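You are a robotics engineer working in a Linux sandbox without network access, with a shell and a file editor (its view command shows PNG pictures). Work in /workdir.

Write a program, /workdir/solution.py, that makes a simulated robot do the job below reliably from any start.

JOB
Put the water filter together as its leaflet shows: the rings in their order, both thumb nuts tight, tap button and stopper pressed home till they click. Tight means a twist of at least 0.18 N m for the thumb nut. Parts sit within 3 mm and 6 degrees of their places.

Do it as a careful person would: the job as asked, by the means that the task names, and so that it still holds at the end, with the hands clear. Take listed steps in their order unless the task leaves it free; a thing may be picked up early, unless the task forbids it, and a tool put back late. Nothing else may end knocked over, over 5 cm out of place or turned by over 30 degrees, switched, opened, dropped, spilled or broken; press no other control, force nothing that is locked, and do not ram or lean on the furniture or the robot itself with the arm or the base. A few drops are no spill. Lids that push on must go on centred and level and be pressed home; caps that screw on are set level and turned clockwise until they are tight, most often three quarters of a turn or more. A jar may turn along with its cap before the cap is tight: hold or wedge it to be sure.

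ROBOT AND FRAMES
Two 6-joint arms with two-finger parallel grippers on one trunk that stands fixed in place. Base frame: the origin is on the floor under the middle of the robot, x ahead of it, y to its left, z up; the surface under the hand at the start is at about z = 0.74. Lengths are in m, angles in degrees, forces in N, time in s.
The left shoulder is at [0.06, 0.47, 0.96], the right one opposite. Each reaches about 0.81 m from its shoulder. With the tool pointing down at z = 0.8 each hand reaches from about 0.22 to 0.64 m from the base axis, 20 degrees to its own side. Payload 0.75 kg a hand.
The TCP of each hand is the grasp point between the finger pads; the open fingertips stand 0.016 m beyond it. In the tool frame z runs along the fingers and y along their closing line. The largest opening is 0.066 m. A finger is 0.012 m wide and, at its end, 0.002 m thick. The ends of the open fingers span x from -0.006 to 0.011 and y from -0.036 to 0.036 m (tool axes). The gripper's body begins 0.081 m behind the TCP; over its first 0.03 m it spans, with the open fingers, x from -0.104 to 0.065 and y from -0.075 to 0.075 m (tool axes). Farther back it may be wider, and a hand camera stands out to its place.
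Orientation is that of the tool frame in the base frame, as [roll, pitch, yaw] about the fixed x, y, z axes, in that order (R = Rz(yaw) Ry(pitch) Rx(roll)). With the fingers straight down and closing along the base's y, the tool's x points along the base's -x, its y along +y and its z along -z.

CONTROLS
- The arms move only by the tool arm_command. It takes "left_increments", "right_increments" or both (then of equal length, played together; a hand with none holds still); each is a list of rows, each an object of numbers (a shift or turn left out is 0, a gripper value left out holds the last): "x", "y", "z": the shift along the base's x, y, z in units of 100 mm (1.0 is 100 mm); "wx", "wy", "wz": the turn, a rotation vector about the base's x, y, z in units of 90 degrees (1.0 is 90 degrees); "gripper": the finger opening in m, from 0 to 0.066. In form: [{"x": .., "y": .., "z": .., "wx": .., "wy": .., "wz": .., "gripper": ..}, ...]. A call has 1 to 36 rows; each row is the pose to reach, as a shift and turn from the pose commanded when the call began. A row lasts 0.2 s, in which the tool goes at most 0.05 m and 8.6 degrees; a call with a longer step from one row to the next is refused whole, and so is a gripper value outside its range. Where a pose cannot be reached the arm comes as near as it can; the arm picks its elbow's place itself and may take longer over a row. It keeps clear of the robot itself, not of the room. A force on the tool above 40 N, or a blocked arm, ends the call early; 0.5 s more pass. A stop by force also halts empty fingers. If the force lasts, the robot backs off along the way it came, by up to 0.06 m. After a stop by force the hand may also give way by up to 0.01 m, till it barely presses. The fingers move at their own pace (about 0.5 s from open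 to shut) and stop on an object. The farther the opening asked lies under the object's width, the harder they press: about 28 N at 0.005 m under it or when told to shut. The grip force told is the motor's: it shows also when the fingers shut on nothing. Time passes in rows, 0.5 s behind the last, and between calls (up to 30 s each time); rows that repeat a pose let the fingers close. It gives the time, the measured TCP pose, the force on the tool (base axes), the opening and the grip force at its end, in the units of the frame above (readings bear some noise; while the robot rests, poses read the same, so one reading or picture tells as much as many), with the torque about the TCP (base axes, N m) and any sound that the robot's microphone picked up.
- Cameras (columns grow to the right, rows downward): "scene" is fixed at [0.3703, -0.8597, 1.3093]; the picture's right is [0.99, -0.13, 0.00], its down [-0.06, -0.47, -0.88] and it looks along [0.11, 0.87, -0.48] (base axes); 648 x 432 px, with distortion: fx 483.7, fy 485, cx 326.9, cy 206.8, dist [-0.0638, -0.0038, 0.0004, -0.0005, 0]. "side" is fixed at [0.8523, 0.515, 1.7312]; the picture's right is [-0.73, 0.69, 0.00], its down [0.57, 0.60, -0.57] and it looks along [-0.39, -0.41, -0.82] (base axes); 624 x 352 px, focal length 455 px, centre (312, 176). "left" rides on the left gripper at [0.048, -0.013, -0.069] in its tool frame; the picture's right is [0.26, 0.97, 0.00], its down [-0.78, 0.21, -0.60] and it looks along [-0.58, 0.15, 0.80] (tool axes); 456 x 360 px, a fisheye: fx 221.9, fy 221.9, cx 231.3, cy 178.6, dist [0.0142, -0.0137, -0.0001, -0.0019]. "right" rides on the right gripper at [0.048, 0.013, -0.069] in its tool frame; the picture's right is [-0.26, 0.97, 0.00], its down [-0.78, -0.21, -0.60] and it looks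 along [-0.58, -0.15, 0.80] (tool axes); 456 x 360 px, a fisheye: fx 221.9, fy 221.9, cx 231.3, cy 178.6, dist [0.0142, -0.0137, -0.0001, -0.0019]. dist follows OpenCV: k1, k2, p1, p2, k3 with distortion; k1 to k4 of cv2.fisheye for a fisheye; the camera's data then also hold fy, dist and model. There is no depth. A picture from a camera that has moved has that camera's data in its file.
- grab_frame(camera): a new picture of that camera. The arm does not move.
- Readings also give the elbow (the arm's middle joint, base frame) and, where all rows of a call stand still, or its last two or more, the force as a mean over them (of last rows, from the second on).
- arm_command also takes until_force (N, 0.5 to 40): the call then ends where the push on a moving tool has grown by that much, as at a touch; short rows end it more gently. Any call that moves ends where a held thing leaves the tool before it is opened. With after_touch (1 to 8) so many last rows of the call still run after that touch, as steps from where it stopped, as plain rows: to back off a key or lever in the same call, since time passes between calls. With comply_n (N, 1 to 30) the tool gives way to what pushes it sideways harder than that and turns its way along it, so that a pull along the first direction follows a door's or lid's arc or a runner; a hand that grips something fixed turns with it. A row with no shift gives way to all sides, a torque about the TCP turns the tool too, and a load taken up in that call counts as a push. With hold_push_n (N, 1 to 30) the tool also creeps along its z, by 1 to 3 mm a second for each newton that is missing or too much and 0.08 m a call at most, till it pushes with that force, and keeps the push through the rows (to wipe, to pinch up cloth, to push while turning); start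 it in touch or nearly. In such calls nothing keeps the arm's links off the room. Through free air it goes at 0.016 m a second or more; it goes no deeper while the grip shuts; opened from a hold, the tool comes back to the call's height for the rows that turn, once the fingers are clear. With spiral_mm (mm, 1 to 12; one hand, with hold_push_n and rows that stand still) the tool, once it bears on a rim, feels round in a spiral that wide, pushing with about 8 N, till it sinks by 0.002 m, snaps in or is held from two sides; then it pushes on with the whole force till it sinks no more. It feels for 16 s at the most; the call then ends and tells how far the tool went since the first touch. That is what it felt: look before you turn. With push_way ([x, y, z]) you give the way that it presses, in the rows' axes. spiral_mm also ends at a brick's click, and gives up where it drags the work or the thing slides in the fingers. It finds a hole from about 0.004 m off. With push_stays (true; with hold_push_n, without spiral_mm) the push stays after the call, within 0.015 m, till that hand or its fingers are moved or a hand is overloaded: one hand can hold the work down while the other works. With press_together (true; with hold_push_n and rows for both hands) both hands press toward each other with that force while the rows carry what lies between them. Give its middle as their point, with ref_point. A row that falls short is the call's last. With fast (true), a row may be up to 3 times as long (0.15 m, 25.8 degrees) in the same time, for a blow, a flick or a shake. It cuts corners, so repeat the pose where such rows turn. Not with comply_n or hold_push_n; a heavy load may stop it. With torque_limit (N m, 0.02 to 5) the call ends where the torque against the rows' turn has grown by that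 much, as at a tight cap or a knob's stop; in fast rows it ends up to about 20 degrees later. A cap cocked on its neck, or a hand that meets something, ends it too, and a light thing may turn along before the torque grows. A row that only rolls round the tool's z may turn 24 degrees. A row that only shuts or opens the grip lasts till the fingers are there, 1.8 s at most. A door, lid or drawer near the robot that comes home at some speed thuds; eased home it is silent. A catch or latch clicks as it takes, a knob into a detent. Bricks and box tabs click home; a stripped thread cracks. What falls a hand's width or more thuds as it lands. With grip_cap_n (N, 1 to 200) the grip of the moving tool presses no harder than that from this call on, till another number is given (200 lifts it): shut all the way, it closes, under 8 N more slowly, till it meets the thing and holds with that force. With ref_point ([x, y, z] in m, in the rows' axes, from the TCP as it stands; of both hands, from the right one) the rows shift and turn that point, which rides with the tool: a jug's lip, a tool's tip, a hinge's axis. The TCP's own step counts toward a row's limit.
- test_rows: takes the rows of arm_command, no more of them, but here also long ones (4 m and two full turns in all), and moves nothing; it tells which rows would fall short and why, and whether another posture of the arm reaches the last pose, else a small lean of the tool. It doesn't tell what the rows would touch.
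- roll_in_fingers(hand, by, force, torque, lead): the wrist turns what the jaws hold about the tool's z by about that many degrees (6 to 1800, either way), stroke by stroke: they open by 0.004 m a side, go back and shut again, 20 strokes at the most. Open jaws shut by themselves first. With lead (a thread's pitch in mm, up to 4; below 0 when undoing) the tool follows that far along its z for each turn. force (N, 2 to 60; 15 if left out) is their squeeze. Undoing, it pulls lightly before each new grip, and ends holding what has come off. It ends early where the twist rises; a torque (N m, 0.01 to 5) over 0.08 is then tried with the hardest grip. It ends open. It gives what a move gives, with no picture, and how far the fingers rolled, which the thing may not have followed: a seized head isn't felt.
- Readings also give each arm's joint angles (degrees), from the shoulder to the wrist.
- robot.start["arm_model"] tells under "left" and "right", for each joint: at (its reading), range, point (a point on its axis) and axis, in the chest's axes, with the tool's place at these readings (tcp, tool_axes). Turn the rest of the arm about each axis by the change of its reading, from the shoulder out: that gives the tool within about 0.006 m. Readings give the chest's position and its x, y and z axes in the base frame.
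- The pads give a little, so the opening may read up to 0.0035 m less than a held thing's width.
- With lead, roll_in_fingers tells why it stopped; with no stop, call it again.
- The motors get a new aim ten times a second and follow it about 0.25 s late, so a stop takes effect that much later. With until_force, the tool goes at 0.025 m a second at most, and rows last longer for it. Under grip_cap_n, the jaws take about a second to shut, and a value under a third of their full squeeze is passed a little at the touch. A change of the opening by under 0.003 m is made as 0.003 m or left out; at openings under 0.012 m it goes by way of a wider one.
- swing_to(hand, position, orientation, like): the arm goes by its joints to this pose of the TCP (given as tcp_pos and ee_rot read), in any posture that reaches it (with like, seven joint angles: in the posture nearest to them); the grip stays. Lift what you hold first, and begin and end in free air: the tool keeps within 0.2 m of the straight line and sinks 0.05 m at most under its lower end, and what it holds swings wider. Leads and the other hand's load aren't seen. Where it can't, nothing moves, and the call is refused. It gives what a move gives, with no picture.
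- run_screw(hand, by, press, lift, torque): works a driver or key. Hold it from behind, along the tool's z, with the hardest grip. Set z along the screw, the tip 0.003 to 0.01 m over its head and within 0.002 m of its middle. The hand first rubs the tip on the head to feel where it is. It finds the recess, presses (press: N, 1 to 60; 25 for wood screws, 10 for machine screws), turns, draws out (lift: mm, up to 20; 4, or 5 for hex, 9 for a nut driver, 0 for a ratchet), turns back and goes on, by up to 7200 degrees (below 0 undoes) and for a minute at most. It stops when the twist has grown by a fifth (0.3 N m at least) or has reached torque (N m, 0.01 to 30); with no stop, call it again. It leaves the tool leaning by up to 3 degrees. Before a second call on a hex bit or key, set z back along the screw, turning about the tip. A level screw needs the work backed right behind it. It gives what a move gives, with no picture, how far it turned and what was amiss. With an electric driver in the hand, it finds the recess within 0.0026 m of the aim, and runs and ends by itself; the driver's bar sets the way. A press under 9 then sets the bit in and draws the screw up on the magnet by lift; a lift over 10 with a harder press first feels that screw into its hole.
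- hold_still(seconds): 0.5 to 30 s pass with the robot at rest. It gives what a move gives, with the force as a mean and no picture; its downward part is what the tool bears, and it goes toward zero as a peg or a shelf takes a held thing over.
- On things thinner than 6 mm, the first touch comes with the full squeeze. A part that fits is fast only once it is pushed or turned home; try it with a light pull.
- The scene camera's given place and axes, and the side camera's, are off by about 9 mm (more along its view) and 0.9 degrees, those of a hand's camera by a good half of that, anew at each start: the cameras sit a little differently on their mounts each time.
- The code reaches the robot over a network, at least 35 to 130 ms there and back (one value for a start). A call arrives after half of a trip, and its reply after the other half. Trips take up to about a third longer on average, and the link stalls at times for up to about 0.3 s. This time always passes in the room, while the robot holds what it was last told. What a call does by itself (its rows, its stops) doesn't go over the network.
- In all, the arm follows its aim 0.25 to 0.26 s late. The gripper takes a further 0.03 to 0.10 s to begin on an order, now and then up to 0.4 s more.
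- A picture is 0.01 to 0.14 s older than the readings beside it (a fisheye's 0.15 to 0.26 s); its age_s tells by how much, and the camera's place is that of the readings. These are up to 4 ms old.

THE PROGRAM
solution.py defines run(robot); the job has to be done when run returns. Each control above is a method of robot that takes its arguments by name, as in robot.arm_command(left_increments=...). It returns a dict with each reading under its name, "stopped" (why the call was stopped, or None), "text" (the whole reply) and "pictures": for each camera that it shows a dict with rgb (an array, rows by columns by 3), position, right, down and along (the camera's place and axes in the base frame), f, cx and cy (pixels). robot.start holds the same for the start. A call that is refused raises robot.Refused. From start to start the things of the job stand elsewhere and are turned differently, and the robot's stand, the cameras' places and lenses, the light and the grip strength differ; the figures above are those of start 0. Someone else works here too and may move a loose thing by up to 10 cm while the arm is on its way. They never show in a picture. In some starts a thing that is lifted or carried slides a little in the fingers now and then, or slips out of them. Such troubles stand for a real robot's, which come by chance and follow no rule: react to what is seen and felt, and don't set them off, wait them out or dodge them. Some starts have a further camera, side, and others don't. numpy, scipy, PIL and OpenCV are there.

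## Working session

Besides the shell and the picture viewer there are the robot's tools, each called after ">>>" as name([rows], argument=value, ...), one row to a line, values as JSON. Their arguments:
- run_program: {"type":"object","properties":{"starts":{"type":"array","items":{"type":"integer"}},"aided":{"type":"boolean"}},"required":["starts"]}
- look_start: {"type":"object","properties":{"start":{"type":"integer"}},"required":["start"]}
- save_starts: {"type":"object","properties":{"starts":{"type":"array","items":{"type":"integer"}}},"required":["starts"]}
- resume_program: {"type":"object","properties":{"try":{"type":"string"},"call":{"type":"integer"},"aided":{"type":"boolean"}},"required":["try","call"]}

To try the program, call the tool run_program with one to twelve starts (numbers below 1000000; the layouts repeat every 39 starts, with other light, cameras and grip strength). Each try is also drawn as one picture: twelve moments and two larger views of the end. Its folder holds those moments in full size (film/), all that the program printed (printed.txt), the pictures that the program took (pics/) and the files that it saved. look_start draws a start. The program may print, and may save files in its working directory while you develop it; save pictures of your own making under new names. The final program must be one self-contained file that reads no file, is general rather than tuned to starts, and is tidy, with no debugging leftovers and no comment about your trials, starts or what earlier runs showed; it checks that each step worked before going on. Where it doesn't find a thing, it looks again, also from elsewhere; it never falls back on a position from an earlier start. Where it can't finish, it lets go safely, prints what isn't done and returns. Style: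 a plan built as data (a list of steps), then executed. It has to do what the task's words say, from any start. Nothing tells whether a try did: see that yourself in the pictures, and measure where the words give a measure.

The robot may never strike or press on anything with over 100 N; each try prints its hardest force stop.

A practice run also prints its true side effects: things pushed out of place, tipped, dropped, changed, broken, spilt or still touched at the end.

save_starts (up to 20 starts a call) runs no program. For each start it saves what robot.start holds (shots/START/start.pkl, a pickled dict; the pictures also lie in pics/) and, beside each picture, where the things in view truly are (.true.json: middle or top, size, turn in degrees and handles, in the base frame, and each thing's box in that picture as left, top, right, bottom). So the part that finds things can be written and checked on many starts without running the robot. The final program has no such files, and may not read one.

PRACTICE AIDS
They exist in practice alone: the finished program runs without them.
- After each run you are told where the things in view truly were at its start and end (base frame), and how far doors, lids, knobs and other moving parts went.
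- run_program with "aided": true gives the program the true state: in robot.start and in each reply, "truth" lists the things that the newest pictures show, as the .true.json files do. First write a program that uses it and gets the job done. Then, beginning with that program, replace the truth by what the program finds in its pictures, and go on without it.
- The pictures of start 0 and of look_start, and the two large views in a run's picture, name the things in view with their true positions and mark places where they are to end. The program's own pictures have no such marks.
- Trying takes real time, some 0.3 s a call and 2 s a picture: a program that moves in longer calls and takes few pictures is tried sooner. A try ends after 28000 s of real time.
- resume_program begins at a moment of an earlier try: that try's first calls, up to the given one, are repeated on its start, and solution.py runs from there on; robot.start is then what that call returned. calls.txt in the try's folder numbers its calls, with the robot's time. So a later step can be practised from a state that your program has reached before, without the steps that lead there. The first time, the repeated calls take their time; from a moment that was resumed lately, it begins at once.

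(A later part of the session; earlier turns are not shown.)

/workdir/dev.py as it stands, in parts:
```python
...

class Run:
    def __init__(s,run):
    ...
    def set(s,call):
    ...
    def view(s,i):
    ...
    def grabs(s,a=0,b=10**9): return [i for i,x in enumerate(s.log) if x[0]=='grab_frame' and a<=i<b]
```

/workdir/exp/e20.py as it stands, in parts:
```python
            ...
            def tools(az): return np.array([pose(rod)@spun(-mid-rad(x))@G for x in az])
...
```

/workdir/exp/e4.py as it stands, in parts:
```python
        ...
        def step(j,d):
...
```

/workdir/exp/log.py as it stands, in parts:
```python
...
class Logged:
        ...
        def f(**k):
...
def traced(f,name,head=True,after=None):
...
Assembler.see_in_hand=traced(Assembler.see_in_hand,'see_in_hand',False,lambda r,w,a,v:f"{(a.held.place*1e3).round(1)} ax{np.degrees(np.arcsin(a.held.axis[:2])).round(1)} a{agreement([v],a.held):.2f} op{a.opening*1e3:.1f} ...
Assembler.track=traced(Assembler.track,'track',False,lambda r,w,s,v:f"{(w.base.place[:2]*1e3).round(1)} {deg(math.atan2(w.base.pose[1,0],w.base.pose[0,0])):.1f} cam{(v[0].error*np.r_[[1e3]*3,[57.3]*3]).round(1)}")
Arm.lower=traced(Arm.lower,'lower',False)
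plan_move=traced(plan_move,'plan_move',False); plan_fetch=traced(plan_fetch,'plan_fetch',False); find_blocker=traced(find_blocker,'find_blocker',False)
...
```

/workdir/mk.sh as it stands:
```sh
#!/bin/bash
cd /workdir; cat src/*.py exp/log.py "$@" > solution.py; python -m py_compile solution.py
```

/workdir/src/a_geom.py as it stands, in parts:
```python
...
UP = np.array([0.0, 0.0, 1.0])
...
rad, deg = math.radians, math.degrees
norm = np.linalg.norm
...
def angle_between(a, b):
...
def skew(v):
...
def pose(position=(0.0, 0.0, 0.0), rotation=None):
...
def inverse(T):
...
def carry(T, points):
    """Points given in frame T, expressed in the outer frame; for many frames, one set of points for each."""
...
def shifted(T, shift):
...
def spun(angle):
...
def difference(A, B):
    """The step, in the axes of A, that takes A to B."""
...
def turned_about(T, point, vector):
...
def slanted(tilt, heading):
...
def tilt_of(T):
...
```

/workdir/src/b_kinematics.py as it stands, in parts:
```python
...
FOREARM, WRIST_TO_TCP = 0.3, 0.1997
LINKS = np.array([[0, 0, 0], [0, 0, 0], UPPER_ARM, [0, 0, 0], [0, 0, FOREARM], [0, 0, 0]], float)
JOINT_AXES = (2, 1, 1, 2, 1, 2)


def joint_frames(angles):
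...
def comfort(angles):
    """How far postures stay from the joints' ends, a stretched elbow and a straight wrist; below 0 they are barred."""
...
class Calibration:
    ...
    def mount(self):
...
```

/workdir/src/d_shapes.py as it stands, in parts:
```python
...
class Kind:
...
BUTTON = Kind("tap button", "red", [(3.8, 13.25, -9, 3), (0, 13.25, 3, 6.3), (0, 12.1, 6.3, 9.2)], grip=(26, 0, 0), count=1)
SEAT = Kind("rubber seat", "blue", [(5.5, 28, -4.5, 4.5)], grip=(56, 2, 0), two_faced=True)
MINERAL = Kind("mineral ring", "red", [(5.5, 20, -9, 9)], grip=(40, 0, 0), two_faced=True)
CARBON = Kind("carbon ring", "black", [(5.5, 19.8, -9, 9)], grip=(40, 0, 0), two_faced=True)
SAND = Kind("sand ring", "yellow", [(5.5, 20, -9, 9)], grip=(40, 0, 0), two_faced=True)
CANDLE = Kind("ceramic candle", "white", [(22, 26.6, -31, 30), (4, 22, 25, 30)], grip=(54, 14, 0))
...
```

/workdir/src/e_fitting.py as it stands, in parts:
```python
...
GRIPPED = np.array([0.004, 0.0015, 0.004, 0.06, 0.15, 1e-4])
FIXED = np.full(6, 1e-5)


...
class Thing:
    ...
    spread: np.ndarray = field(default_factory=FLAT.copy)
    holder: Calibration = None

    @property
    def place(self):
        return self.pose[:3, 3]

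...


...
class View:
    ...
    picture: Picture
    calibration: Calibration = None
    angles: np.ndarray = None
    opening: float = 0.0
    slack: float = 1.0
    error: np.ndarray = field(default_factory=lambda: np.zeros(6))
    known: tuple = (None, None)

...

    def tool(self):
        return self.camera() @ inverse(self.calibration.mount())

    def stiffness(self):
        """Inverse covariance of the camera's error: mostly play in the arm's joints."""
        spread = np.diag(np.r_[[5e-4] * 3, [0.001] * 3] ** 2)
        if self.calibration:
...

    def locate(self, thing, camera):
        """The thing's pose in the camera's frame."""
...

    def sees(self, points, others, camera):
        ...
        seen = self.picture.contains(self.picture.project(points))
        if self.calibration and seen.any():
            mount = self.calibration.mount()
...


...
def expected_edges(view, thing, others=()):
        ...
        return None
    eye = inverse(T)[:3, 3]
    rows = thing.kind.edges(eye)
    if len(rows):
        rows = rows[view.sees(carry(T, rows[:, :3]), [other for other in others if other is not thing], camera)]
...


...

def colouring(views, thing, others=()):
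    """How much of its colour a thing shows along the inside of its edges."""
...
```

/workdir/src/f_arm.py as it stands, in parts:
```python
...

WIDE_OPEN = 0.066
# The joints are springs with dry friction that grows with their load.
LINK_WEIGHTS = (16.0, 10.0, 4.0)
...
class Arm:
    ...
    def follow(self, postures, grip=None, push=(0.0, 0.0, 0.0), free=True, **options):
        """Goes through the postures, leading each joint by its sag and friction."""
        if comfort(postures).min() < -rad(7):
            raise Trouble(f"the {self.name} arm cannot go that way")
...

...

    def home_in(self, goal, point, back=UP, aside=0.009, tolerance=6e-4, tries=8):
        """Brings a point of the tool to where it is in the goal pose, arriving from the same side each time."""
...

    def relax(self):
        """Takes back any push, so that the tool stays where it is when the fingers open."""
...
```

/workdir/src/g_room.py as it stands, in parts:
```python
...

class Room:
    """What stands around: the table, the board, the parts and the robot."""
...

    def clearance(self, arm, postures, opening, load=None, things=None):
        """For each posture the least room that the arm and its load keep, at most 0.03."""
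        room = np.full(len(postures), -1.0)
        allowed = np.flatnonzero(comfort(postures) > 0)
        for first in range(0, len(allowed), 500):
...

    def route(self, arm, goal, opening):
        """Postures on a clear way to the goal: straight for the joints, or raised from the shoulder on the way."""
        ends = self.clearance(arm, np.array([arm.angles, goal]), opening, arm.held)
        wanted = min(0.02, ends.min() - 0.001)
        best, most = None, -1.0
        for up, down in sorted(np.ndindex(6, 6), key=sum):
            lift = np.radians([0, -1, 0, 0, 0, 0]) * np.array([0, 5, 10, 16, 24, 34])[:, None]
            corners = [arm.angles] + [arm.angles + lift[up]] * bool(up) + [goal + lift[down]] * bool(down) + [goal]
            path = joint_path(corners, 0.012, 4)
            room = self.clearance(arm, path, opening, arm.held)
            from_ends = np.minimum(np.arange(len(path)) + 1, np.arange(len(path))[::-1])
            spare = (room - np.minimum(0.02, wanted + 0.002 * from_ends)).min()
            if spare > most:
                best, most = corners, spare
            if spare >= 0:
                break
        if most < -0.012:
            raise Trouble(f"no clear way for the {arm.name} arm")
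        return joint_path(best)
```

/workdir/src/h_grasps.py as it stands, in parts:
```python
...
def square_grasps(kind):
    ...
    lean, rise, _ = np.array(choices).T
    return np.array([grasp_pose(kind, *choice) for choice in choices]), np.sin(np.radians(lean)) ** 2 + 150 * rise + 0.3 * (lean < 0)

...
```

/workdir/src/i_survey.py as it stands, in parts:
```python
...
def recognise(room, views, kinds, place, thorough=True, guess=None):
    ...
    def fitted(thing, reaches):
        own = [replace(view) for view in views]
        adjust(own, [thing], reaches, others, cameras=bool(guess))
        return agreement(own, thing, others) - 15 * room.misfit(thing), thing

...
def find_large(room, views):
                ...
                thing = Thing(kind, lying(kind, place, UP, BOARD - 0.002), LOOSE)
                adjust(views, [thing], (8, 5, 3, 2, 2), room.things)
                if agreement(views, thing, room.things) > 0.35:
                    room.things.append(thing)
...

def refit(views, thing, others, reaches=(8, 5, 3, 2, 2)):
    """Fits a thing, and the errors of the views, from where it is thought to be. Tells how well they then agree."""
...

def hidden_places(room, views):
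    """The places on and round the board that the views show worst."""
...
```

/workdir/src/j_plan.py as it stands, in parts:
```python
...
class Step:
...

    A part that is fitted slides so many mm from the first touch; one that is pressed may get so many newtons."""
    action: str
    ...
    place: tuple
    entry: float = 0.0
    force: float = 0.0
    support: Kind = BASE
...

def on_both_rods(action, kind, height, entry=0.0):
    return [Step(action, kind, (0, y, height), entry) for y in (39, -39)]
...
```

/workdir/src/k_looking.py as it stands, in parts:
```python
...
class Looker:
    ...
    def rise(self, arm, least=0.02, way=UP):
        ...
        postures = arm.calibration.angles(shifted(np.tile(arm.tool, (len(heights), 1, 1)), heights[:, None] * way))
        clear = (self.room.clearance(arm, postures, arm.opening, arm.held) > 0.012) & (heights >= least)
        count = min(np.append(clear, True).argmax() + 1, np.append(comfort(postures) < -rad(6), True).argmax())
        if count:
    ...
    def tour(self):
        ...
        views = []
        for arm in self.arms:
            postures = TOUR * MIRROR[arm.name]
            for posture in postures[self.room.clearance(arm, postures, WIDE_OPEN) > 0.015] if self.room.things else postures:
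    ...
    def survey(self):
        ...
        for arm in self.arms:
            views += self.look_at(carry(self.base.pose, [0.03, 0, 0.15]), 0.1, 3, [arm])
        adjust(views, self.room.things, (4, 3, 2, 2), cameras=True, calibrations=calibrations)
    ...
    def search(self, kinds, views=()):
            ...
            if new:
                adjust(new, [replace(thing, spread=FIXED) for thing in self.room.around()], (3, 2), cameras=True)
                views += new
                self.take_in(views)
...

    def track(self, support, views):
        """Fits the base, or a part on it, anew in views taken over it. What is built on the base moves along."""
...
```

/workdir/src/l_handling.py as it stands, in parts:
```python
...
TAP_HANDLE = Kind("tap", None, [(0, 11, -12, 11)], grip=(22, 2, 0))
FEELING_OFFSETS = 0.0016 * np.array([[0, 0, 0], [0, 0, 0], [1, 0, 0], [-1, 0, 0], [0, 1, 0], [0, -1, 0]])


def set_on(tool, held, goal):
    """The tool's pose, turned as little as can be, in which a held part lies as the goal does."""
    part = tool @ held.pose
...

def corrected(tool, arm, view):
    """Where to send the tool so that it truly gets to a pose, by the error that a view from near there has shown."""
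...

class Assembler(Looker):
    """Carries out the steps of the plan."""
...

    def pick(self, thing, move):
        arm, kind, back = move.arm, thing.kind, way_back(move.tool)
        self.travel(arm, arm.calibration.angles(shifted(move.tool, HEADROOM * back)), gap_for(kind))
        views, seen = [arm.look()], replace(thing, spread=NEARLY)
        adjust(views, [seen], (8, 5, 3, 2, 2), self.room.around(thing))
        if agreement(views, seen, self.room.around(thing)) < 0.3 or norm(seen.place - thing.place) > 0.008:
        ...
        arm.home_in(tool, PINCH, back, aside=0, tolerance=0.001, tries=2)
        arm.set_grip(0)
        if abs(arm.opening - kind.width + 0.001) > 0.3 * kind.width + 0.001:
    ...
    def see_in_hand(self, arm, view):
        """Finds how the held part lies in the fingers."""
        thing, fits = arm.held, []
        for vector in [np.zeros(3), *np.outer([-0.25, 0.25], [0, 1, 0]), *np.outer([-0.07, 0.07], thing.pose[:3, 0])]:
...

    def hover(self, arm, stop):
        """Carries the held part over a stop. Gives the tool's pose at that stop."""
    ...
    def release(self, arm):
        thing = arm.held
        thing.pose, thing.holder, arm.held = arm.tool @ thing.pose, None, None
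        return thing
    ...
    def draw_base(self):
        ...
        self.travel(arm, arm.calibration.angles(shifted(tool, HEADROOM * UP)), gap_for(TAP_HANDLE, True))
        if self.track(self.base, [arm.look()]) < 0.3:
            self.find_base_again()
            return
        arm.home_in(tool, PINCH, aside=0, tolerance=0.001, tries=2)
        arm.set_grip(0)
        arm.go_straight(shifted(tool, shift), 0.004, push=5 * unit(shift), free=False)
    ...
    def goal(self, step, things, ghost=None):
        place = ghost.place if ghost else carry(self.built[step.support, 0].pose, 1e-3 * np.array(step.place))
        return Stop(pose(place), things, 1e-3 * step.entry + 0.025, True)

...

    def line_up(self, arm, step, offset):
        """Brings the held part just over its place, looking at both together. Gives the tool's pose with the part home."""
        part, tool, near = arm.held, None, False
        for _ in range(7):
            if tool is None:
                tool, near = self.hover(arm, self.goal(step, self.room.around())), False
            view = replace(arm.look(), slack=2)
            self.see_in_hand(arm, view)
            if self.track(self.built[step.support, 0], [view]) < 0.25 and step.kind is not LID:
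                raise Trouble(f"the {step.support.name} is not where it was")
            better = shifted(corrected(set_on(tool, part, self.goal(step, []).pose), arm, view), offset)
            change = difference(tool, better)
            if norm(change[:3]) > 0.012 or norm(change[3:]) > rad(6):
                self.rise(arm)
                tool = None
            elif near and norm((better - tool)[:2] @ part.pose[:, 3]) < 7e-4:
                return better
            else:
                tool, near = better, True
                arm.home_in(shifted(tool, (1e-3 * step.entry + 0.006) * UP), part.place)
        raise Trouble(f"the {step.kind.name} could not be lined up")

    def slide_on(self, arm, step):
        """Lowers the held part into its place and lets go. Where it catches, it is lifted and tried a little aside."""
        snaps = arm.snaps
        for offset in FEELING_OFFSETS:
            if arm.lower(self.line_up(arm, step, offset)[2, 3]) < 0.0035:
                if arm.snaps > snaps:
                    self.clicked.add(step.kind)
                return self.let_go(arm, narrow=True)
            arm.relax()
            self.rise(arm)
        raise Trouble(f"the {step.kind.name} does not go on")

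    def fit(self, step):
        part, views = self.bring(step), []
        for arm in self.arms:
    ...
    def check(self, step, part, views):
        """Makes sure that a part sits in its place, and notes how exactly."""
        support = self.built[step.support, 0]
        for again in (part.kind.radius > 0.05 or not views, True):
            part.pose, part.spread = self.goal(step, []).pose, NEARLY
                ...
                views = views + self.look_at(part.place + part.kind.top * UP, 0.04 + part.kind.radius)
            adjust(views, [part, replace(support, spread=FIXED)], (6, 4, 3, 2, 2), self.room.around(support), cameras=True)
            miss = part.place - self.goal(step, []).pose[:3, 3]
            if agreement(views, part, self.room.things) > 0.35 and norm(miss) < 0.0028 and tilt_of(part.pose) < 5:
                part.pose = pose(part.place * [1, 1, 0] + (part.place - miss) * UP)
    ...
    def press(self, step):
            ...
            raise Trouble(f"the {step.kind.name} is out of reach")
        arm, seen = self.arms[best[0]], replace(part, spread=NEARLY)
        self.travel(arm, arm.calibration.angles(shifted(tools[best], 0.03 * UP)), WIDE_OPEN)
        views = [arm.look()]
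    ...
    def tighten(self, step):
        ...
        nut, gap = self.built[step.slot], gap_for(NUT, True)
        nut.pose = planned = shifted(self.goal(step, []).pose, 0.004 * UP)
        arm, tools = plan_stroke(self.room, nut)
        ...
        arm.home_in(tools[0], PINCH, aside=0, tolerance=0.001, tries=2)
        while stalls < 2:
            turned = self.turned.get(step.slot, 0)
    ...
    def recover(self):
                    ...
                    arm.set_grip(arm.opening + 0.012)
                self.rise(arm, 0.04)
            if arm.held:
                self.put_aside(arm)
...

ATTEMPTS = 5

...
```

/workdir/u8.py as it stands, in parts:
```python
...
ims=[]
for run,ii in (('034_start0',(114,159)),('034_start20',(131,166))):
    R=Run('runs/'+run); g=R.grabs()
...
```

View /workdir/v/a.png

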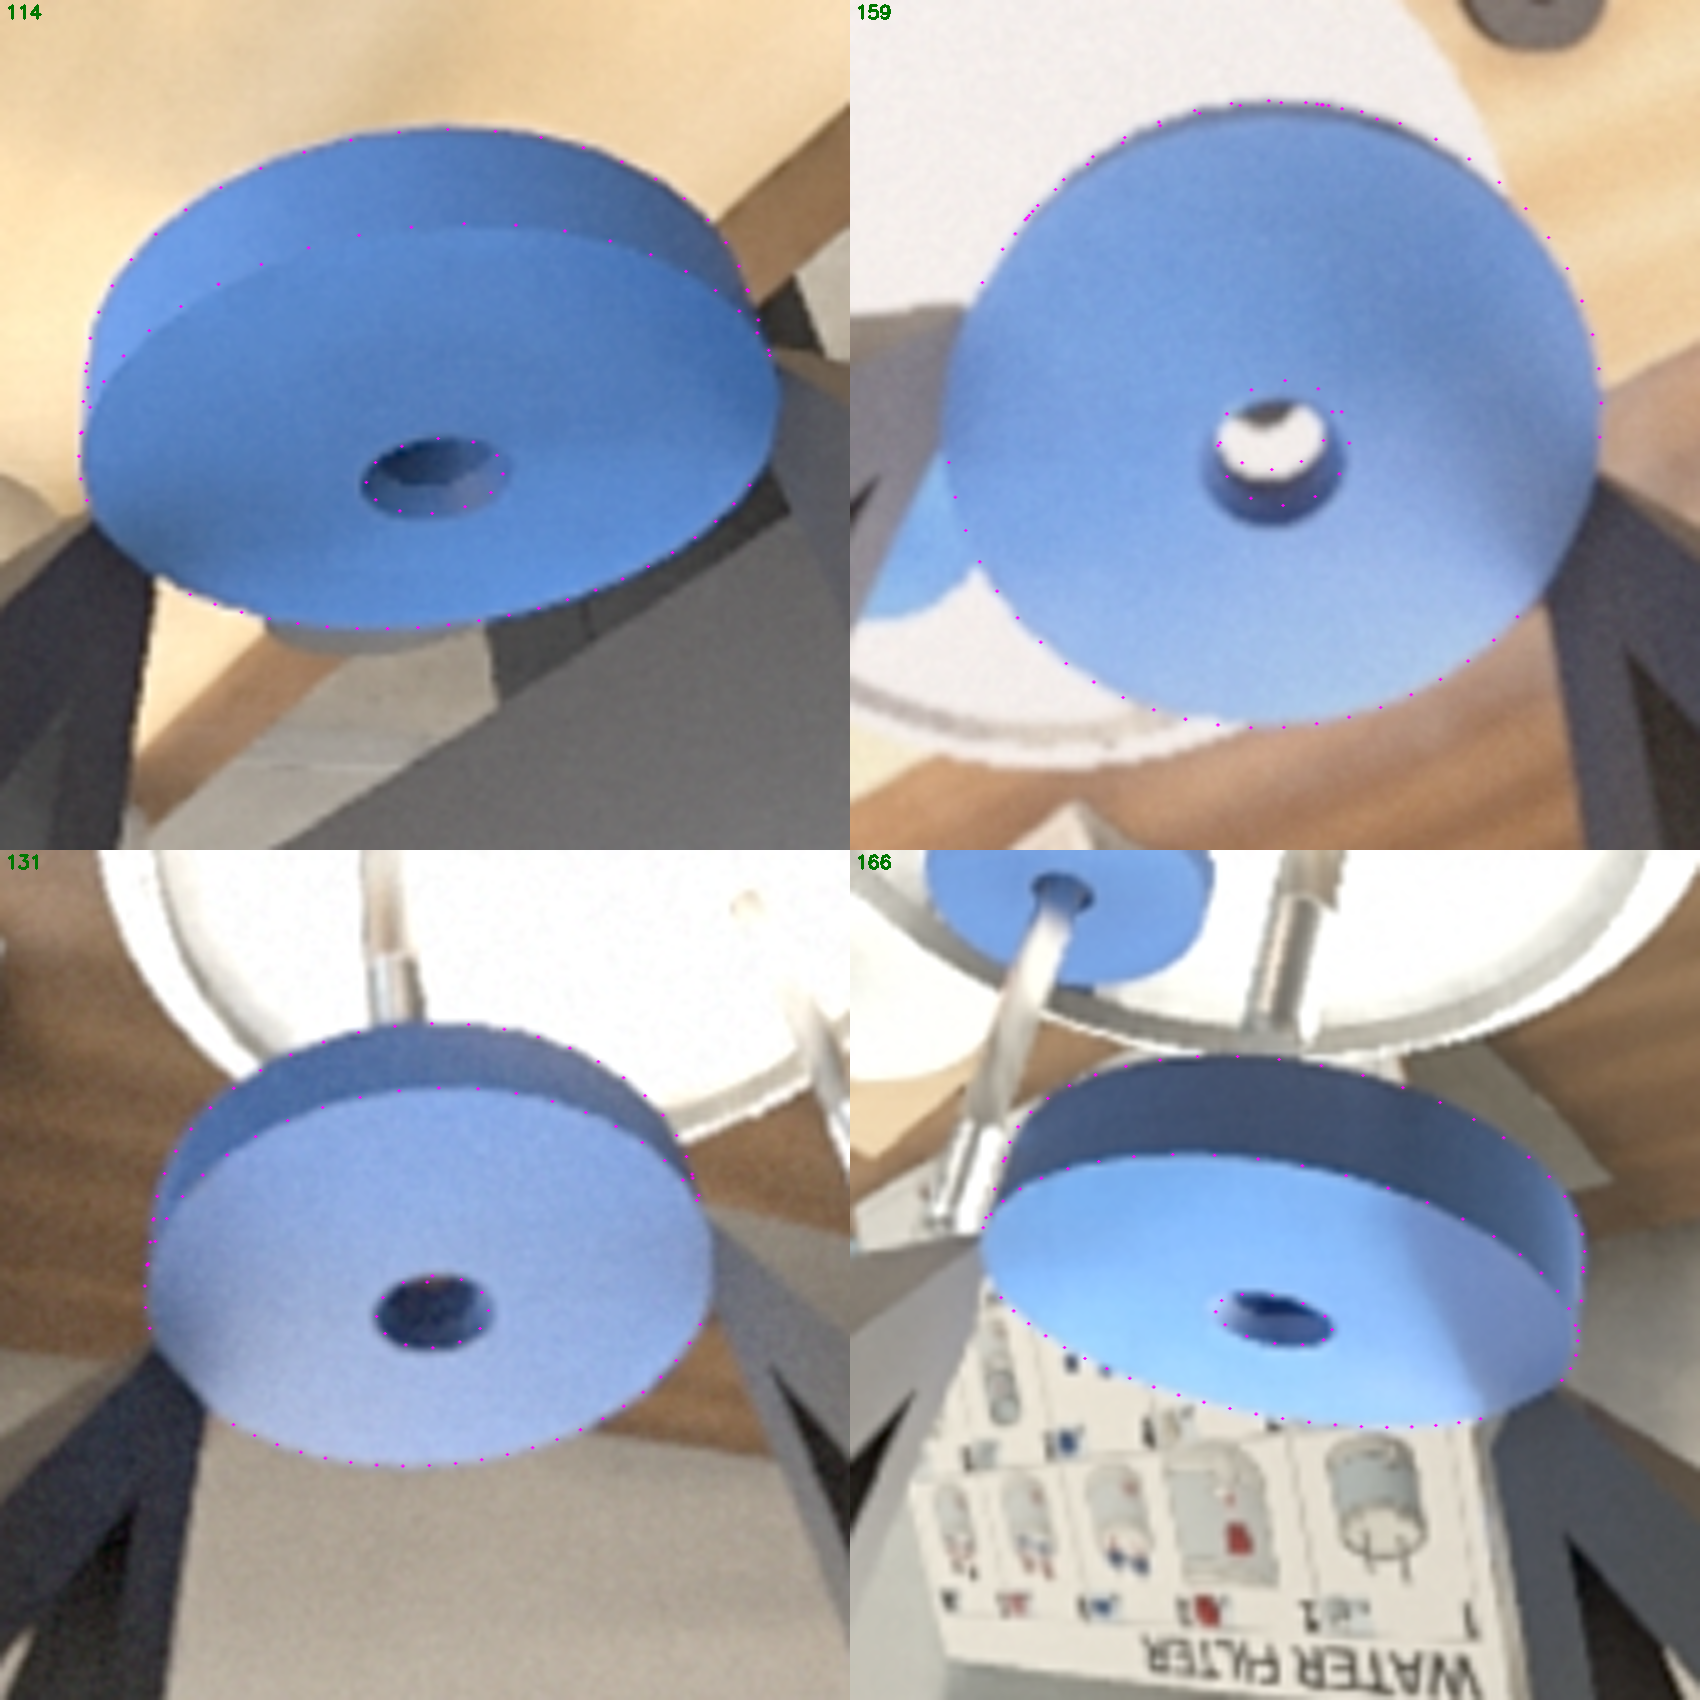

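```bash
cd /workdir; python - <<'E'
import re
p='src/e_fitting.py'; s=open(p).read()
s=s.replace('''    holder: Calibration = None

''','''    holder: Calibration = None
    stretch: tuple = (1.0, 1.0, 1.0)

''')
s=s.replace('''    eye = inverse(T)[:3, 3]
    rows = thing.kind.edges(eye)
''','''    eye = inverse(T)[:3, 3] / thing.stretch
    T[:3, :3] *= thing.stretch
    rows = thing.kind.edges(eye)
''')
open(p,'w').write(s)
E
cat > u14.py <<'E'
from dev import *
import dev
C=[]
for run,ii,pre,l in (('034_start0',114,[6.5,.2,17],30),('034_start0',152,[3.4,-.3,17.1],0),('034_start20',129,[7.3,.3,17.3],24),('034_start20',164,[11.1,1.1,15.6],42)):
    R=Run('runs/'+run); i=min(R.grabs(),key=lambda j:abs(j-ii)); T=R.set(i+1); C.append((R.view(i),[t for t in T if t.holder][0],np.array(pre),l))
for hole in (5.5,5.9):
  K=Kind('s','blue',[(hole,28,-4.5,4.5)])
  for st in ((1,1,1),(1,.96,1),(1.02,.96,1),(1.04,.96,1),(1.02,.96,1.02),(1.02,.95,1.02)):
    o=''
    for v,t,pre,l in C:
        t=replace(t,kind=K,stretch=st,spread=GRIPPED); adjust([v],[t],(8,5,3,3,2,2)); o+=f" | {agreement([v],t):.2f} {(t.place*1e3-pre).round(1)} {deg(math.asin(t.axis[0]))+l:.1f}"
    print(hole,st,o)
E
python u14.py
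```

```text
5.5 (1, 1, 1)  | 0.78 [-1.2 -0.3  2. ] 1.5 | 0.77 [-1.4  1.3  1. ] 3.5 | 0.81 [-2.6 -1.   3.1] 1.7 | 0.91 [-2.2  0.   3.4] 0.6
5.5 (1, 0.96, 1)  | 0.82 [-0.   0.2 -0.9] -0.0 | 0.83 [-0.8  0.7 -1.4] 0.1 | 0.84 [-1.2 -0.3 -0.2] -0.0 | 0.93 [-0.9 -0.6  0.3] -0.2
5.5 (1.02, 0.96, 1)  | 0.80 [-0.2  0.2 -0.8] -0.7 | 0.81 [-1.1  0.7 -1.1] -1.3 | 0.83 [-1.4 -0.3 -0.1] -0.9 | 0.92 [-1.1 -0.6  0.5] -0.7
5.5 (1.04, 0.96, 1)  | 0.79 [-0.4  0.2 -0.6] -1.4 | 0.77 [-1.4  0.7 -0.8] -2.9 | 0.81 [-1.6 -0.3  0.2] -1.6 | 0.91 [-1.2 -0.6  0.7] -1.1
5.5 (1.02, 0.96, 1.02)  | 0.79 [-0.2  0.2 -0.7] -0.7 | 0.80 [-1.1  0.7 -1. ] -1.3 | 0.81 [-1.3 -0.3 -0. ] -0.9 | 0.90 [-1.1 -0.6  0.6] -0.7
5.5 (1.02, 0.95, 1.02)  | 0.77 [ 0.1  0.3 -1.4] -1.1 | 0.78 [-0.8  0.5 -1.7] -2.3 | 0.80 [-1.  -0.1 -0.7] -1.2 | 0.88 [-0.7 -0.8 -0.3] -0.9
5.9 (1, 1, 1)  | 0.81 [-1.2 -0.3  1.8] 1.4 | 0.78 [-1.5  1.3  1.2] 3.6 | 0.84 [-2.6 -0.9  3. ] 1.5 | 0.91 [-2.2  0.   3.5] 0.6
5.9 (1, 0.96, 1)  | 0.84 [-0.   0.2 -0.8] -0.0 | 0.85 [-0.8  0.7 -1.3] 0.1 | 0.86 [-1.1 -0.3 -0.3] -0.1 | 0.93 [-0.9 -0.6  0.3] -0.3
5.9 (1.02, 0.96, 1)  | 0.82 [-0.2  0.2 -0.6] -0.7 | 0.83 [-1.2  0.7 -0.7] -1.2 | 0.86 [-1.4 -0.3  0. ] -0.8 | 0.93 [-1.1 -0.6  0.5] -0.7
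5.9 (1.04, 0.96, 1)  | 0.81 [-0.5  0.2 -0.4] -1.3 | 0.78 [-1.5  0.8 -0.3] -2.5 | 0.84 [-1.6 -0.3  0.4] -1.5 | 0.92 [-1.2 -0.6  0.7] -1.1
5.9 (1.02, 0.96, 1.02)  | 0.83 [-0.2  0.1 -0.5] -0.7 | 0.82 [-1.2  0.7 -0.7] -1.2 | 0.84 [-1.4 -0.3  0.2] -0.8 | 0.91 [-1.1 -0.6  0.6] -0.7
5.9 (1.02, 0.95, 1.02)  | 0.80 [ 0.1  0.3 -1.2] -1.0 | 0.80 [-1.   0.6 -1.3] -1.9 | 0.82 [-1.1 -0.2 -0.5] -1.1 | 0.89 [-0.8 -0.8 -0.1] -0.9
```

```bash
cd /workdir
python - <<'E'
def sub(p,a,b,end=None):
    s=open(p).read()
    if end:
        i=s.index(a); j=s.index(end,i); s=s[:i]+b+s[j:]
    else:
        assert s.count(a)==1,(p,a,s.count(a)); s=s.replace(a,b)
    open(p,'w').write(s)
open('/workdir/ed.py','w').write('''def sub(p,a,b,end=None):
    p='/workdir/src/'+[f for f in __import__('os').listdir('/workdir/src') if f[0]==p][0] if len(p)==1 else p
    s=open(p).read()
    if end is not None:
        assert s.count(a)==1,(p,a,s.count(a)); i=s.index(a); j=s.index(end,i+1) if end else len(s); s=s[:i]+b+s[j:]
    else:
        assert s.count(a)==1,(p,a,s.count(a)); s=s.replace(a,b)
    open(p,'w').write(s)
''')
E
python - <<'E'
from ed import sub
sub('d','SEAT = Kind("rubber seat", "blue", [(5.5, 28,','SEAT = Kind("rubber seat", "blue", [(5.9, 28,')
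sub('d','"red", [(5.5, 20, -9, 9)]','"red", [(5.8, 20, -9, 9)]'); sub('d','[(5.5, 19.8, -9, 9)]','[(5.8, 19.9, -9, 9)]'); sub('d','"yellow", [(5.5, 20, -9, 9)]','"yellow", [(5.7, 20, -9, 9)]')
sub('f','    def home_in(','''    def creep(self, aim, rows, way=-UP):
        """Creeps along a way for so many rows, pushing lightly. Tells how far it went."""
        before, start = self.angles, self.tool
        self.send([aim] * rows, hold_push_n=LIGHT_PUSH, push_way=way.tolist())
        went = (self.tool - start)[:3, 3] @ way
        sag, friction = sag_and_friction(self.angles, LIGHT_PUSH * way * (rows > 2 and went < 0.008))
        self.lead = (self.lead + 12 * (self.angles - before)).clip(sag - friction, sag + friction)
        crept = (self.calibration.read_tool(self.angles + self.lead) - self.aim)[:3, 3] @ way
        self.aim, self.aim_checks = shifted(self.aim, crept * way), 1
        return went

    def close_in(self, goal, point, way=-UP):
        """Creeps the last stretch to a goal while the wrist, which sticks least, steers a point of the tool.

        Tells how far short of the goal it has been held up."""
        high, low = shifted(goal, -0.03 * way), shifted(goal, -0.02 * way)
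        self.follow(self.calibration.angles(np.vstack([straight_path(self.tool, high, 0.01), straight_path(high, low, 0.004)])))
        self.send([turned_about(self.aim, self.calibration.shoulder[:3, 3], -self.lead[0] * UP)])
        self.lead[0], progress, across = 0.0, [1.0], np.eye(3) - np.outer(way, way)
        while True:
            miss = carry(goal, point) - carry(self.tool, point)
            if miss @ way < 0.001 or sum(progress[-4:]) < 0.001 or len(progress) > 40:
                return miss @ way
            steering = np.linalg.pinv(-across @ skew(self.tool[:3, :3] @ (point + WRIST_TO_TCP * UP)), 0.4)
            vector = 0.8 * steering @ miss * (norm(across @ miss) > 4e-4)
            aim = turned_about(self.aim, carry(self.aim, -WRIST_TO_TCP * UP), vector)
            progress.append(self.creep(aim, 1 if miss @ way < 0.007 else 2, way))

    def lower(self, height):
        """Creeps down till the tool is at a height or comes to rest on something. Tells how far above that height it is."""
        for _ in range(12):
            left = self.tool[2, 3] - height
            if left < 0.001 or self.creep(self.aim, 8 if left > 0.012 else 5) < 0.0012:
                break
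        return self.tool[2, 3] - height

''','    def relax(')
sub('f','WIDE_OPEN = 0.066\n','WIDE_OPEN, LIGHT_PUSH = 0.066, 3.0\n')
sub('f','comfort(postures).min() < -rad(7)','comfort(postures).min() < -LEEWAY')
sub('b','JOINT_AXES = (2, 1, 1, 2, 1, 2)\n','JOINT_AXES = (2, 1, 1, 2, 1, 2)\nLEEWAY = rad(7)\n')
sub('g','things=None):','things=None, leeway=0.0):'); sub('g','comfort(postures) > 0)','comfort(postures) > -leeway)')
sub('g','    def route(','''    def route(self, arm, goal, opening):
        """Postures on a clear way to the goal."""
        first, last = self.clearance(arm, np.array([arm.angles, goal]), opening, arm.held, leeway=np.inf)
        best, most = None, -np.inf
        for count, corners in enumerate(detours(arm.angles, goal)):
            path = joint_path(corners, 0.012, 4)
            room = self.clearance(arm, path, opening, arm.held, leeway=LEEWAY)
            gain = 0.002 * np.arange(len(path)) - 0.001
            wanted = np.minimum(first + gain, last + gain[::-1]).clip(max=0.02)
            if np.all(room > wanted.clip(max=0.004) - 0.001) and (room - wanted).min() > most:
                best, most = corners, (room - wanted).min()
            if most >= (0 if count < 36 else -0.008):
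                break
        if best is None:
            raise Trouble(f"there is no clear way for the {arm.name} arm")
        return joint_path(best)


''','')
sub('g','class Room:','''def detours(start, goal):
    """Ways for the joints from start to goal, by their corners: straight, raised from the shoulder, then at random."""
    lifts, dice = np.outer([0, 5, 10, 16, 24, 34], [0, -rad(1), 0, 0, 0, 0]), np.random.default_rng(0)
    for up, down in sorted(np.ndindex(6, 6), key=sum):
        yield [start] + [start + lifts[up]] * bool(up) + [goal + lifts[down]] * bool(down) + [goal]
    for scatter in np.radians(np.linspace(3, 25, 400)):
        corners = dice.normal([start, (start + goal) / 2, goal] + dice.choice(lifts, 3), scatter)
        if comfort(corners).min() > 0:
            yield [start, *corners, goal]


class Room:''')
sub('h','+ 150 * rise +','+ 3 * (rise / kind.top) ** 2 + 60 * rise +')
sub('j','''    A part that is fitted slides so many mm from the first touch; one that is pressed may get so many newtons."""''','''    A fitted part is lowered from so many mm over its place and slides the last mm of these; a pressed one may get so many N."""''')
sub('j','    entry: float = 0.0\n','    drop: float = 0.0\n    slide: float = 0.0\n')
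sub('j','def on_both_rods(','''def on_both_rods(action, kind, height, drop=0.0, slide=0.0):
    return [Step(action, kind, (0, y, height), drop, slide) for y in (39, -39)]


PLAN = [
    Step("fit", BUTTON, (116.1, 0, 71.5), 46, 12.5),
    Step("press", BUTTON, (116.1, 0, 70), force=16),
    *on_both_rods("fit", SEAT, 137.9, 119, 86),
    *on_both_rods("fit", MINERAL, 151.4, 110, 77),
    *on_both_rods("fit", CARBON, 169.4, 92, 59),
    *on_both_rods("fit", SAND, 187.4, 74, 41),
    *on_both_rods("fit", CANDLE, 173.4, 95, 54),
    *on_both_rods("fit", NUT, 219, 41, 8),
    *on_both_rods("tighten", NUT, 212),
    Step("fit", TANK, (0, 0, 185.9), 110, 9.5),
    Step("fit", LID, (0, 0, 61.6), 42, 9, support=TANK),
    Step("fit", STOPPER, (0, 0, 21), 43, 10, support=LID),
    Step("press", STOPPER, (0, 0, 19), force=40, support=LID),
]


''','')
sub('e','''    def tool(self):
        return self.camera() @ inverse(self.calibration.mount())

''','')
sub('e','''    slack: float = 1.0
''','')
sub('e','        spread = np.diag(np.r_[[5e-4]','''        play = self.calibration.camera_slopes(self.angles)[:, :6] * np.repeat([6e-4, 0.0012], 3)
        return np.linalg.inv(np.diag(np.repeat([2e-4, 5e-4], 3) ** 2) + play @ play.T)

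''','    def locate')
sub('e','''    calibration: Calibration = None
    angles: np.ndarray = None
    opening: float = 0.0
''','''    calibration: Calibration
    angles: np.ndarray
    opening: float
''')
sub('e','if self.calibration and seen.any():','if seen.any():')
sub('i','''        own = [replace(view) for view in views]
        adjust(own, [thing], reaches, others, cameras=bool(guess))
        return agreement(own, thing, others) - 15 * room.misfit(thing), thing''','''        return refit(views, thing, others, reaches) - 15 * room.misfit(thing), thing''')
sub('i','''def refit(''','','def hidden_places')
sub('i','''                adjust(views, [thing], (8, 5, 3, 2, 2), room.things)
                if agreement(views, thing, room.things) > 0.35:''','''                if refit(views, thing, room.things) > 0.35:''')
sub('e','def colouring(','''def refit(views, thing, others=(), reaches=(8, 5, 3, 2, 2)):
    """Fits a thing from where it is thought to be. Tells how well it then agrees with the views."""
    adjust(views, [thing], reaches, others)
    return agreement(views, thing, others)


def colouring(''')
sub('e','FIXED = np.full(6, 1e-5)\n','')
sub('k','''        clear = (self.room.clearance(arm, postures, arm.opening, arm.held) > 0.012) & (heights >= least)
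        count = min(np.append(clear, True).argmax() + 1, np.append(comfort(postures) < -rad(6), True).argmax())''','''        clear = (self.room.clearance(arm, postures, arm.opening, arm.held, leeway=LEEWAY) > 0.012) & (heights >= least)
        count = min(np.append(clear, True).argmax() + 1, np.append(comfort(postures) < -0.7 * LEEWAY, True).argmax())''')
sub('k','[0.03, 0, 0.15]), 0.1, 3, [arm])','[0.03, 0, 0.15]), 0.1, 4, [arm])')
sub('k','''                adjust(new, [replace(thing, spread=FIXED) for thing in self.room.around()], (3, 2), cameras=True)
''','')
sub('k','    def track(','''    def assembly(self, spread):
        """The base and what is built on it, as one thing."""
        places = carry(inverse(self.base.pose), [part.place for part in self.built.values()])
        tubes = [part.kind.tubes + [0, 0, z, z, x, y] for part, (x, y, z) in zip(self.built.values(), places)]
        return Thing(Kind("filter", None, 1e3 * np.vstack(tubes)), self.base.pose, spread)

    def apart_from_base(self):
        return [thing for thing in self.room.things if thing not in self.built.values()]

    def base_stands(self, view):
        """Whether a view shows the base where it is thought to be."""
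        seen = self.assembly(STANDING * [0.1, 0.1, 1, 1, 1, 0.2])
        return (refit([view], seen, self.apart_from_base(), (5, 3, 2, 2)) > 0.3
                and norm(carry(seen.pose - self.base.pose, RODS.tubes[:, [4, 5, 3]]), axis=1).max() < 0.002)

    def shift_base(self, new):
        change = new @ inverse(self.base.pose)
        for thing in self.built.values():
            thing.pose = change @ thing.pose

    def measure_base(self, views, guesses):
        """Moves the base to where the views show it, starting from guessed poses. Tells whether they do show it."""
        assembly = self.assembly(STANDING)
        trials = [replace(assembly, pose=guess) for guess in guesses]
        scores = [refit(views, trial, self.apart_from_base(), reaches) for trial in trials for reaches in [(8, 5, 3, 2, 2)]]
        if max(scores) > 0.33:
            self.shift_base(trials[np.argmax(scores)].pose)
        return max(scores) > 0.33

    def find_base_again(self):
        """Makes sure where the base stands, in case it has been moved."""
        def look_closely():
            views = self.look_at(carry(self.base.pose, [0.03, 0, 0.19]), 0.12, 5)
            return self.measure_base(views, [self.base.pose @ spun(angle) for angle in (0, 0.1, -0.1)])

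        if self.built and not look_closely():
            views = self.tour()
            found = find_base(views, Overhead(views)).pose
            if not (self.measure_base(views, [found, pose(found[:3, 3], self.base.pose[:3, :3])]) and look_closely()):
                raise Trouble("the filter's base is not where it was")


''','')
sub('k',"self.apart_from_base(), reaches) for trial in trials for reaches in [(8, 5, 3, 2, 2)]]","self.apart_from_base()) for trial in trials]")
sub('k','''        for arm in self.arms:
            postures = TOUR''','''        for arm in (arm for arm in self.arms if not arm.held):
            postures = TOUR''')
sub('l','FEELING_OFFSETS =','''FEELING_OFFSETS = [np.zeros(3)] * 3 + [0.0018 * slanted(90, rad(heading)) for heading in (0, 180, 120, 300, 240, 60)]

''','\ndef set_on')
sub('l','def corrected(','','class Assembler')
sub('l','        views, seen = [arm.look()], replace(thing, spread=NEARLY)\n        adjust(views, [seen], (8, 5, 3, 2, 2), self.room.around(thing))','''        if arm.close_in(shifted(move.tool, self.confirm(arm, thing) * [1, 1, 0.5]), PINCH, -back) > 0.005:
            raise Trouble(f"something is in the way to the {kind.name}")
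''','        arm.set_grip(0)')
sub('l','    def pick(','''    def confirm(self, arm, thing):
        """Looks whether a part still lies where it did. Tells by how much it is seen beside that."""
        seen = replace(thing, spread=NEARLY)
        if refit([arm.look()], seen, self.room.around(thing)) < 0.3 or norm(seen.place - thing.place) > 0.005:
            raise Trouble(f"the {thing.kind.name} is no longer where it was")
        return seen.place - thing.place

    def pick(''')
sub('l','        thing, fits = arm.held, []','''        thing, down = arm.held, -arm.tool[2, :3]
        if thing.kind is SEAT:
            thing.stretch = 1.0, np.clip((arm.opening + 0.001) / SEAT.width, 0.9, 1.0), 1.0
        turns = [*np.outer([0, -0.25, 0.25, -0.5, 0.5], [0, 1, 0]), *np.outer([-0.07, 0.07], thing.pose[:3, 0])]
        trials = [replace(thing, pose=shifted(turned_about(thing.pose, PINCH, vector), slide * down))
                  for slide in (0, 0.005) for vector in turns]
        scores = [refit([view], trial, (), (12, 8, 5, 3, 3)) - 0.1 * angle_between(trial.axis, thing.axis) for trial in trials]
        thing.pose = trials[np.argmax(scores)].pose
        if refit([view], thing, (), (3, 2)) < 0.3 or arm.opening < 0.5 * thing.kind.width:
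            raise Trouble(f"the {thing.kind.name} does not lie well in the fingers")

''','    def hover')
sub('l','thing.pose, thing.holder, arm.held = arm.tool @ thing.pose, None, None','thing.pose, thing.holder, thing.stretch, arm.held = arm.tool @ thing.pose, None, Thing.stretch, None')
sub('l','''        if self.track(self.base, [arm.look()]) < 0.3:
            self.find_base_again()
            return
        arm.home_in(tool, PINCH, aside=0, tolerance=0.001, tries=2)
''','''        if not self.base_stands(arm.look()) or arm.close_in(tool, PINCH) > 0.005:
            raise Trouble("the base is not where it was")
''')
sub('l','1e-3 * step.entry + 0.025, True)','1e-3 * step.drop, True)')
sub('l','    def line_up(','''    def line_up(self, arm, step, offset):
        """Brings the held part just over where it will first touch. Gives the tool's height with the part home."""
        part, goal = arm.held, shifted(self.goal(step, []).pose, offset)
        tool = self.hover(arm, self.goal(step, self.room.around()))
        for count in range(7):
            better, foot = set_on(tool, part, goal), carry(part.pose, part.kind.bottom * UP)
            if norm(difference(tool, better)[3:]) > rad(6):
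                tool = self.hover(arm, self.goal(step, self.room.around()))
                better = set_on(tool, part, goal)
            arm.close_in(shifted(better, (1e-3 * step.slide + 0.003) * UP), foot)
            self.see_in_hand(arm, arm.look())
            seen = arm.tool @ part.pose
            aside = norm((carry(seen, part.kind.bottom * UP) - goal[:3, 3])[:2])
            if aside < (5e-4 + 0.006 * part.kind.radius) * (1 + 0.15 * count) and tilt_of(seen) < 2.5 + 0.3 * count:
                return arm.tool[2, 3] - (seen - goal)[2, 3]
        raise Trouble(f"the {step.kind.name} could not be lined up")

    def slide_on(self, arm, step):
        """Lowers the held part into its place and lets go. Where it catches, it is lifted and tried again, then a little aside."""
        snaps, measured = arm.snaps, False
        for count, offset in enumerate(FEELING_OFFSETS):
            self.hover(arm, self.goal(step, self.room.around()))
            view = arm.look()
            self.see_in_hand(arm, view)
            if not measured and (count == 2 or not self.base_stands(view)):
                self.find_base_again()
                measured = True
            if arm.lower(self.line_up(arm, step, offset)) < min(0.012, 4.3e-4 * step.slide):
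                if arm.snaps > snaps:
                    self.clicked.add(step.kind)
                return self.let_go(arm, narrow=True)
            arm.relax()
            self.rise(arm)
        raise Trouble(f"the {step.kind.name} does not go on")

''','    def fit(')
sub('l','''        support = self.built[step.support, 0]
        for again''','''        for again''')
sub('l','''            adjust(views, [part, replace(support, spread=FIXED)], (6, 4, 3, 2, 2), self.room.around(support), cameras=True)
''','''            score = refit(views, part, self.room.things, (6, 4, 3, 2, 2))
''')
sub('l','if agreement(views, part, self.room.things) > 0.35 and','if score > 0.35 and')
sub('l','''        arm, seen = self.arms[best[0]], replace(part, spread=NEARLY)
''','''        arm = self.arms[best[0]]
        self.travel(arm, arm.calibration.angles(shifted(tools[best], 0.035 * UP)), WIDE_OPEN)
        tool = shifted(tools[best], self.confirm(arm, part))
        arm.set_grip(0)
        arm.close_in(tool, FINGERTIP)
''','        snaps = arm.snaps\n        arm.lower')
sub('l','        nut.pose = planned = shifted','        nut.pose = shifted')
sub('l','''        view = replace(arm.look(), slack=2)
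        if self.track(self.base, [view]) < 0.25:''','''        if not self.base_stands(arm.look()) or arm.close_in(tools[0], PINCH) > 0.005:
            raise Trouble("the base is not where it was")
        postures, stalls = arm.calibration.angles(tools), 0
''','        while stalls < 2')
sub('l','                self.rise(arm, 0.04)\n','                self.rise(arm, 0.02)\n')
sub('l','ATTEMPTS = 5','ATTEMPTS = 7')
p='exp/log.py'
sub(p,"Assembler.track=","""Assembler.base_stands=traced(Assembler.base_stands,'base_stands',False,lambda r,w,v:f"{r} a{G['a']:.2f}")
Assembler.measure_base=traced(Assembler.measure_base,'measure_base',False,lambda r,w,v,g:f"{r} {(w.base.place[:2]*1e3).round(1)} {deg(math.atan2(w.base.pose[1,0],w.base.pose[0,0])):.1f} a{G['a']:.2f}")
Arm.close_in=traced(Arm.close_in,'close_in',False,lambda r,a,g,p,*w:f"aside{((carry(a.tool,p)-carry(g,p))[:2]*1e3).round(1)}")
""","Arm.lower=")
sub('dev.py','class Run:','View.tool=lambda v:v.camera()@inverse(v.calibration.mount())\nclass Run:')
E
grep -n "FIXED\|home_in\|track(\|slack\|\.entry" src/*.py; ./mk.sh; cat t3.py; cat par.sh
```

```text
src/i_survey.py:106:    def circles(self, edges, radius, slack):
src/i_survey.py:108:        ring, direction = self.band(radius - slack, radius + slack)
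from dev import *
import dev, types
for s in sys.argv[1:]:
    V,cals,log=survey_views(glob.glob(f'runs/03[0-3]_start{s}')[0]); t0=time.time(); T=truth(int(s)%39); room=Room([types.SimpleNamespace(calibration=c) for c in cals.values()])
    def dbg(col,p,sc,t):
        o=min(T,key=lambda o:norm(np.array(o['centre'][:2])-p)); d=norm(np.array(o['centre'][:2])-p)
        open(f'/tmp/seeds{s}','a').write(f"{s} {col} {p} true {o['name'][:8] if d<0.025 else '-'} {o['tilt'] if d<0.025 else ''} : {t.kind.name[:4]} {sc:.2f} t{tilt_of(t.pose):.0f}\n")
    dev.DEBUG=dbg; open(f'/tmp/seeds{s}','w')
    D=take_stock(room,V)
    print(s,judge(room,V,T),'board',difference(room.things[0].pose@spun(math.pi),room.board)[[0,1,5]]*[1e3,1e3,57.3],[(t.kind.name,t.place) for t in D],f'{time.time()-t0:.0f}s',flush=True)
#!/bin/bash
# usage: par.sh script.py args...   (splits args over two processes)
export OMP_NUM_THREADS=1 OPENBLAS_NUM_THREADS=1; S=$1; shift; A=(); B=(); i=0
for x in "$@"; do if [ $((i%2)) = 0 ]; then A+=($x); else B+=($x); fi; i=$((i+1)); done
python $S "${A[@]}" > /tmp/o1 2>&1 & python $S "${B[@]}" > /tmp/o2 2>&1; wait; cat /tmp/o1 /tmp/o2
```

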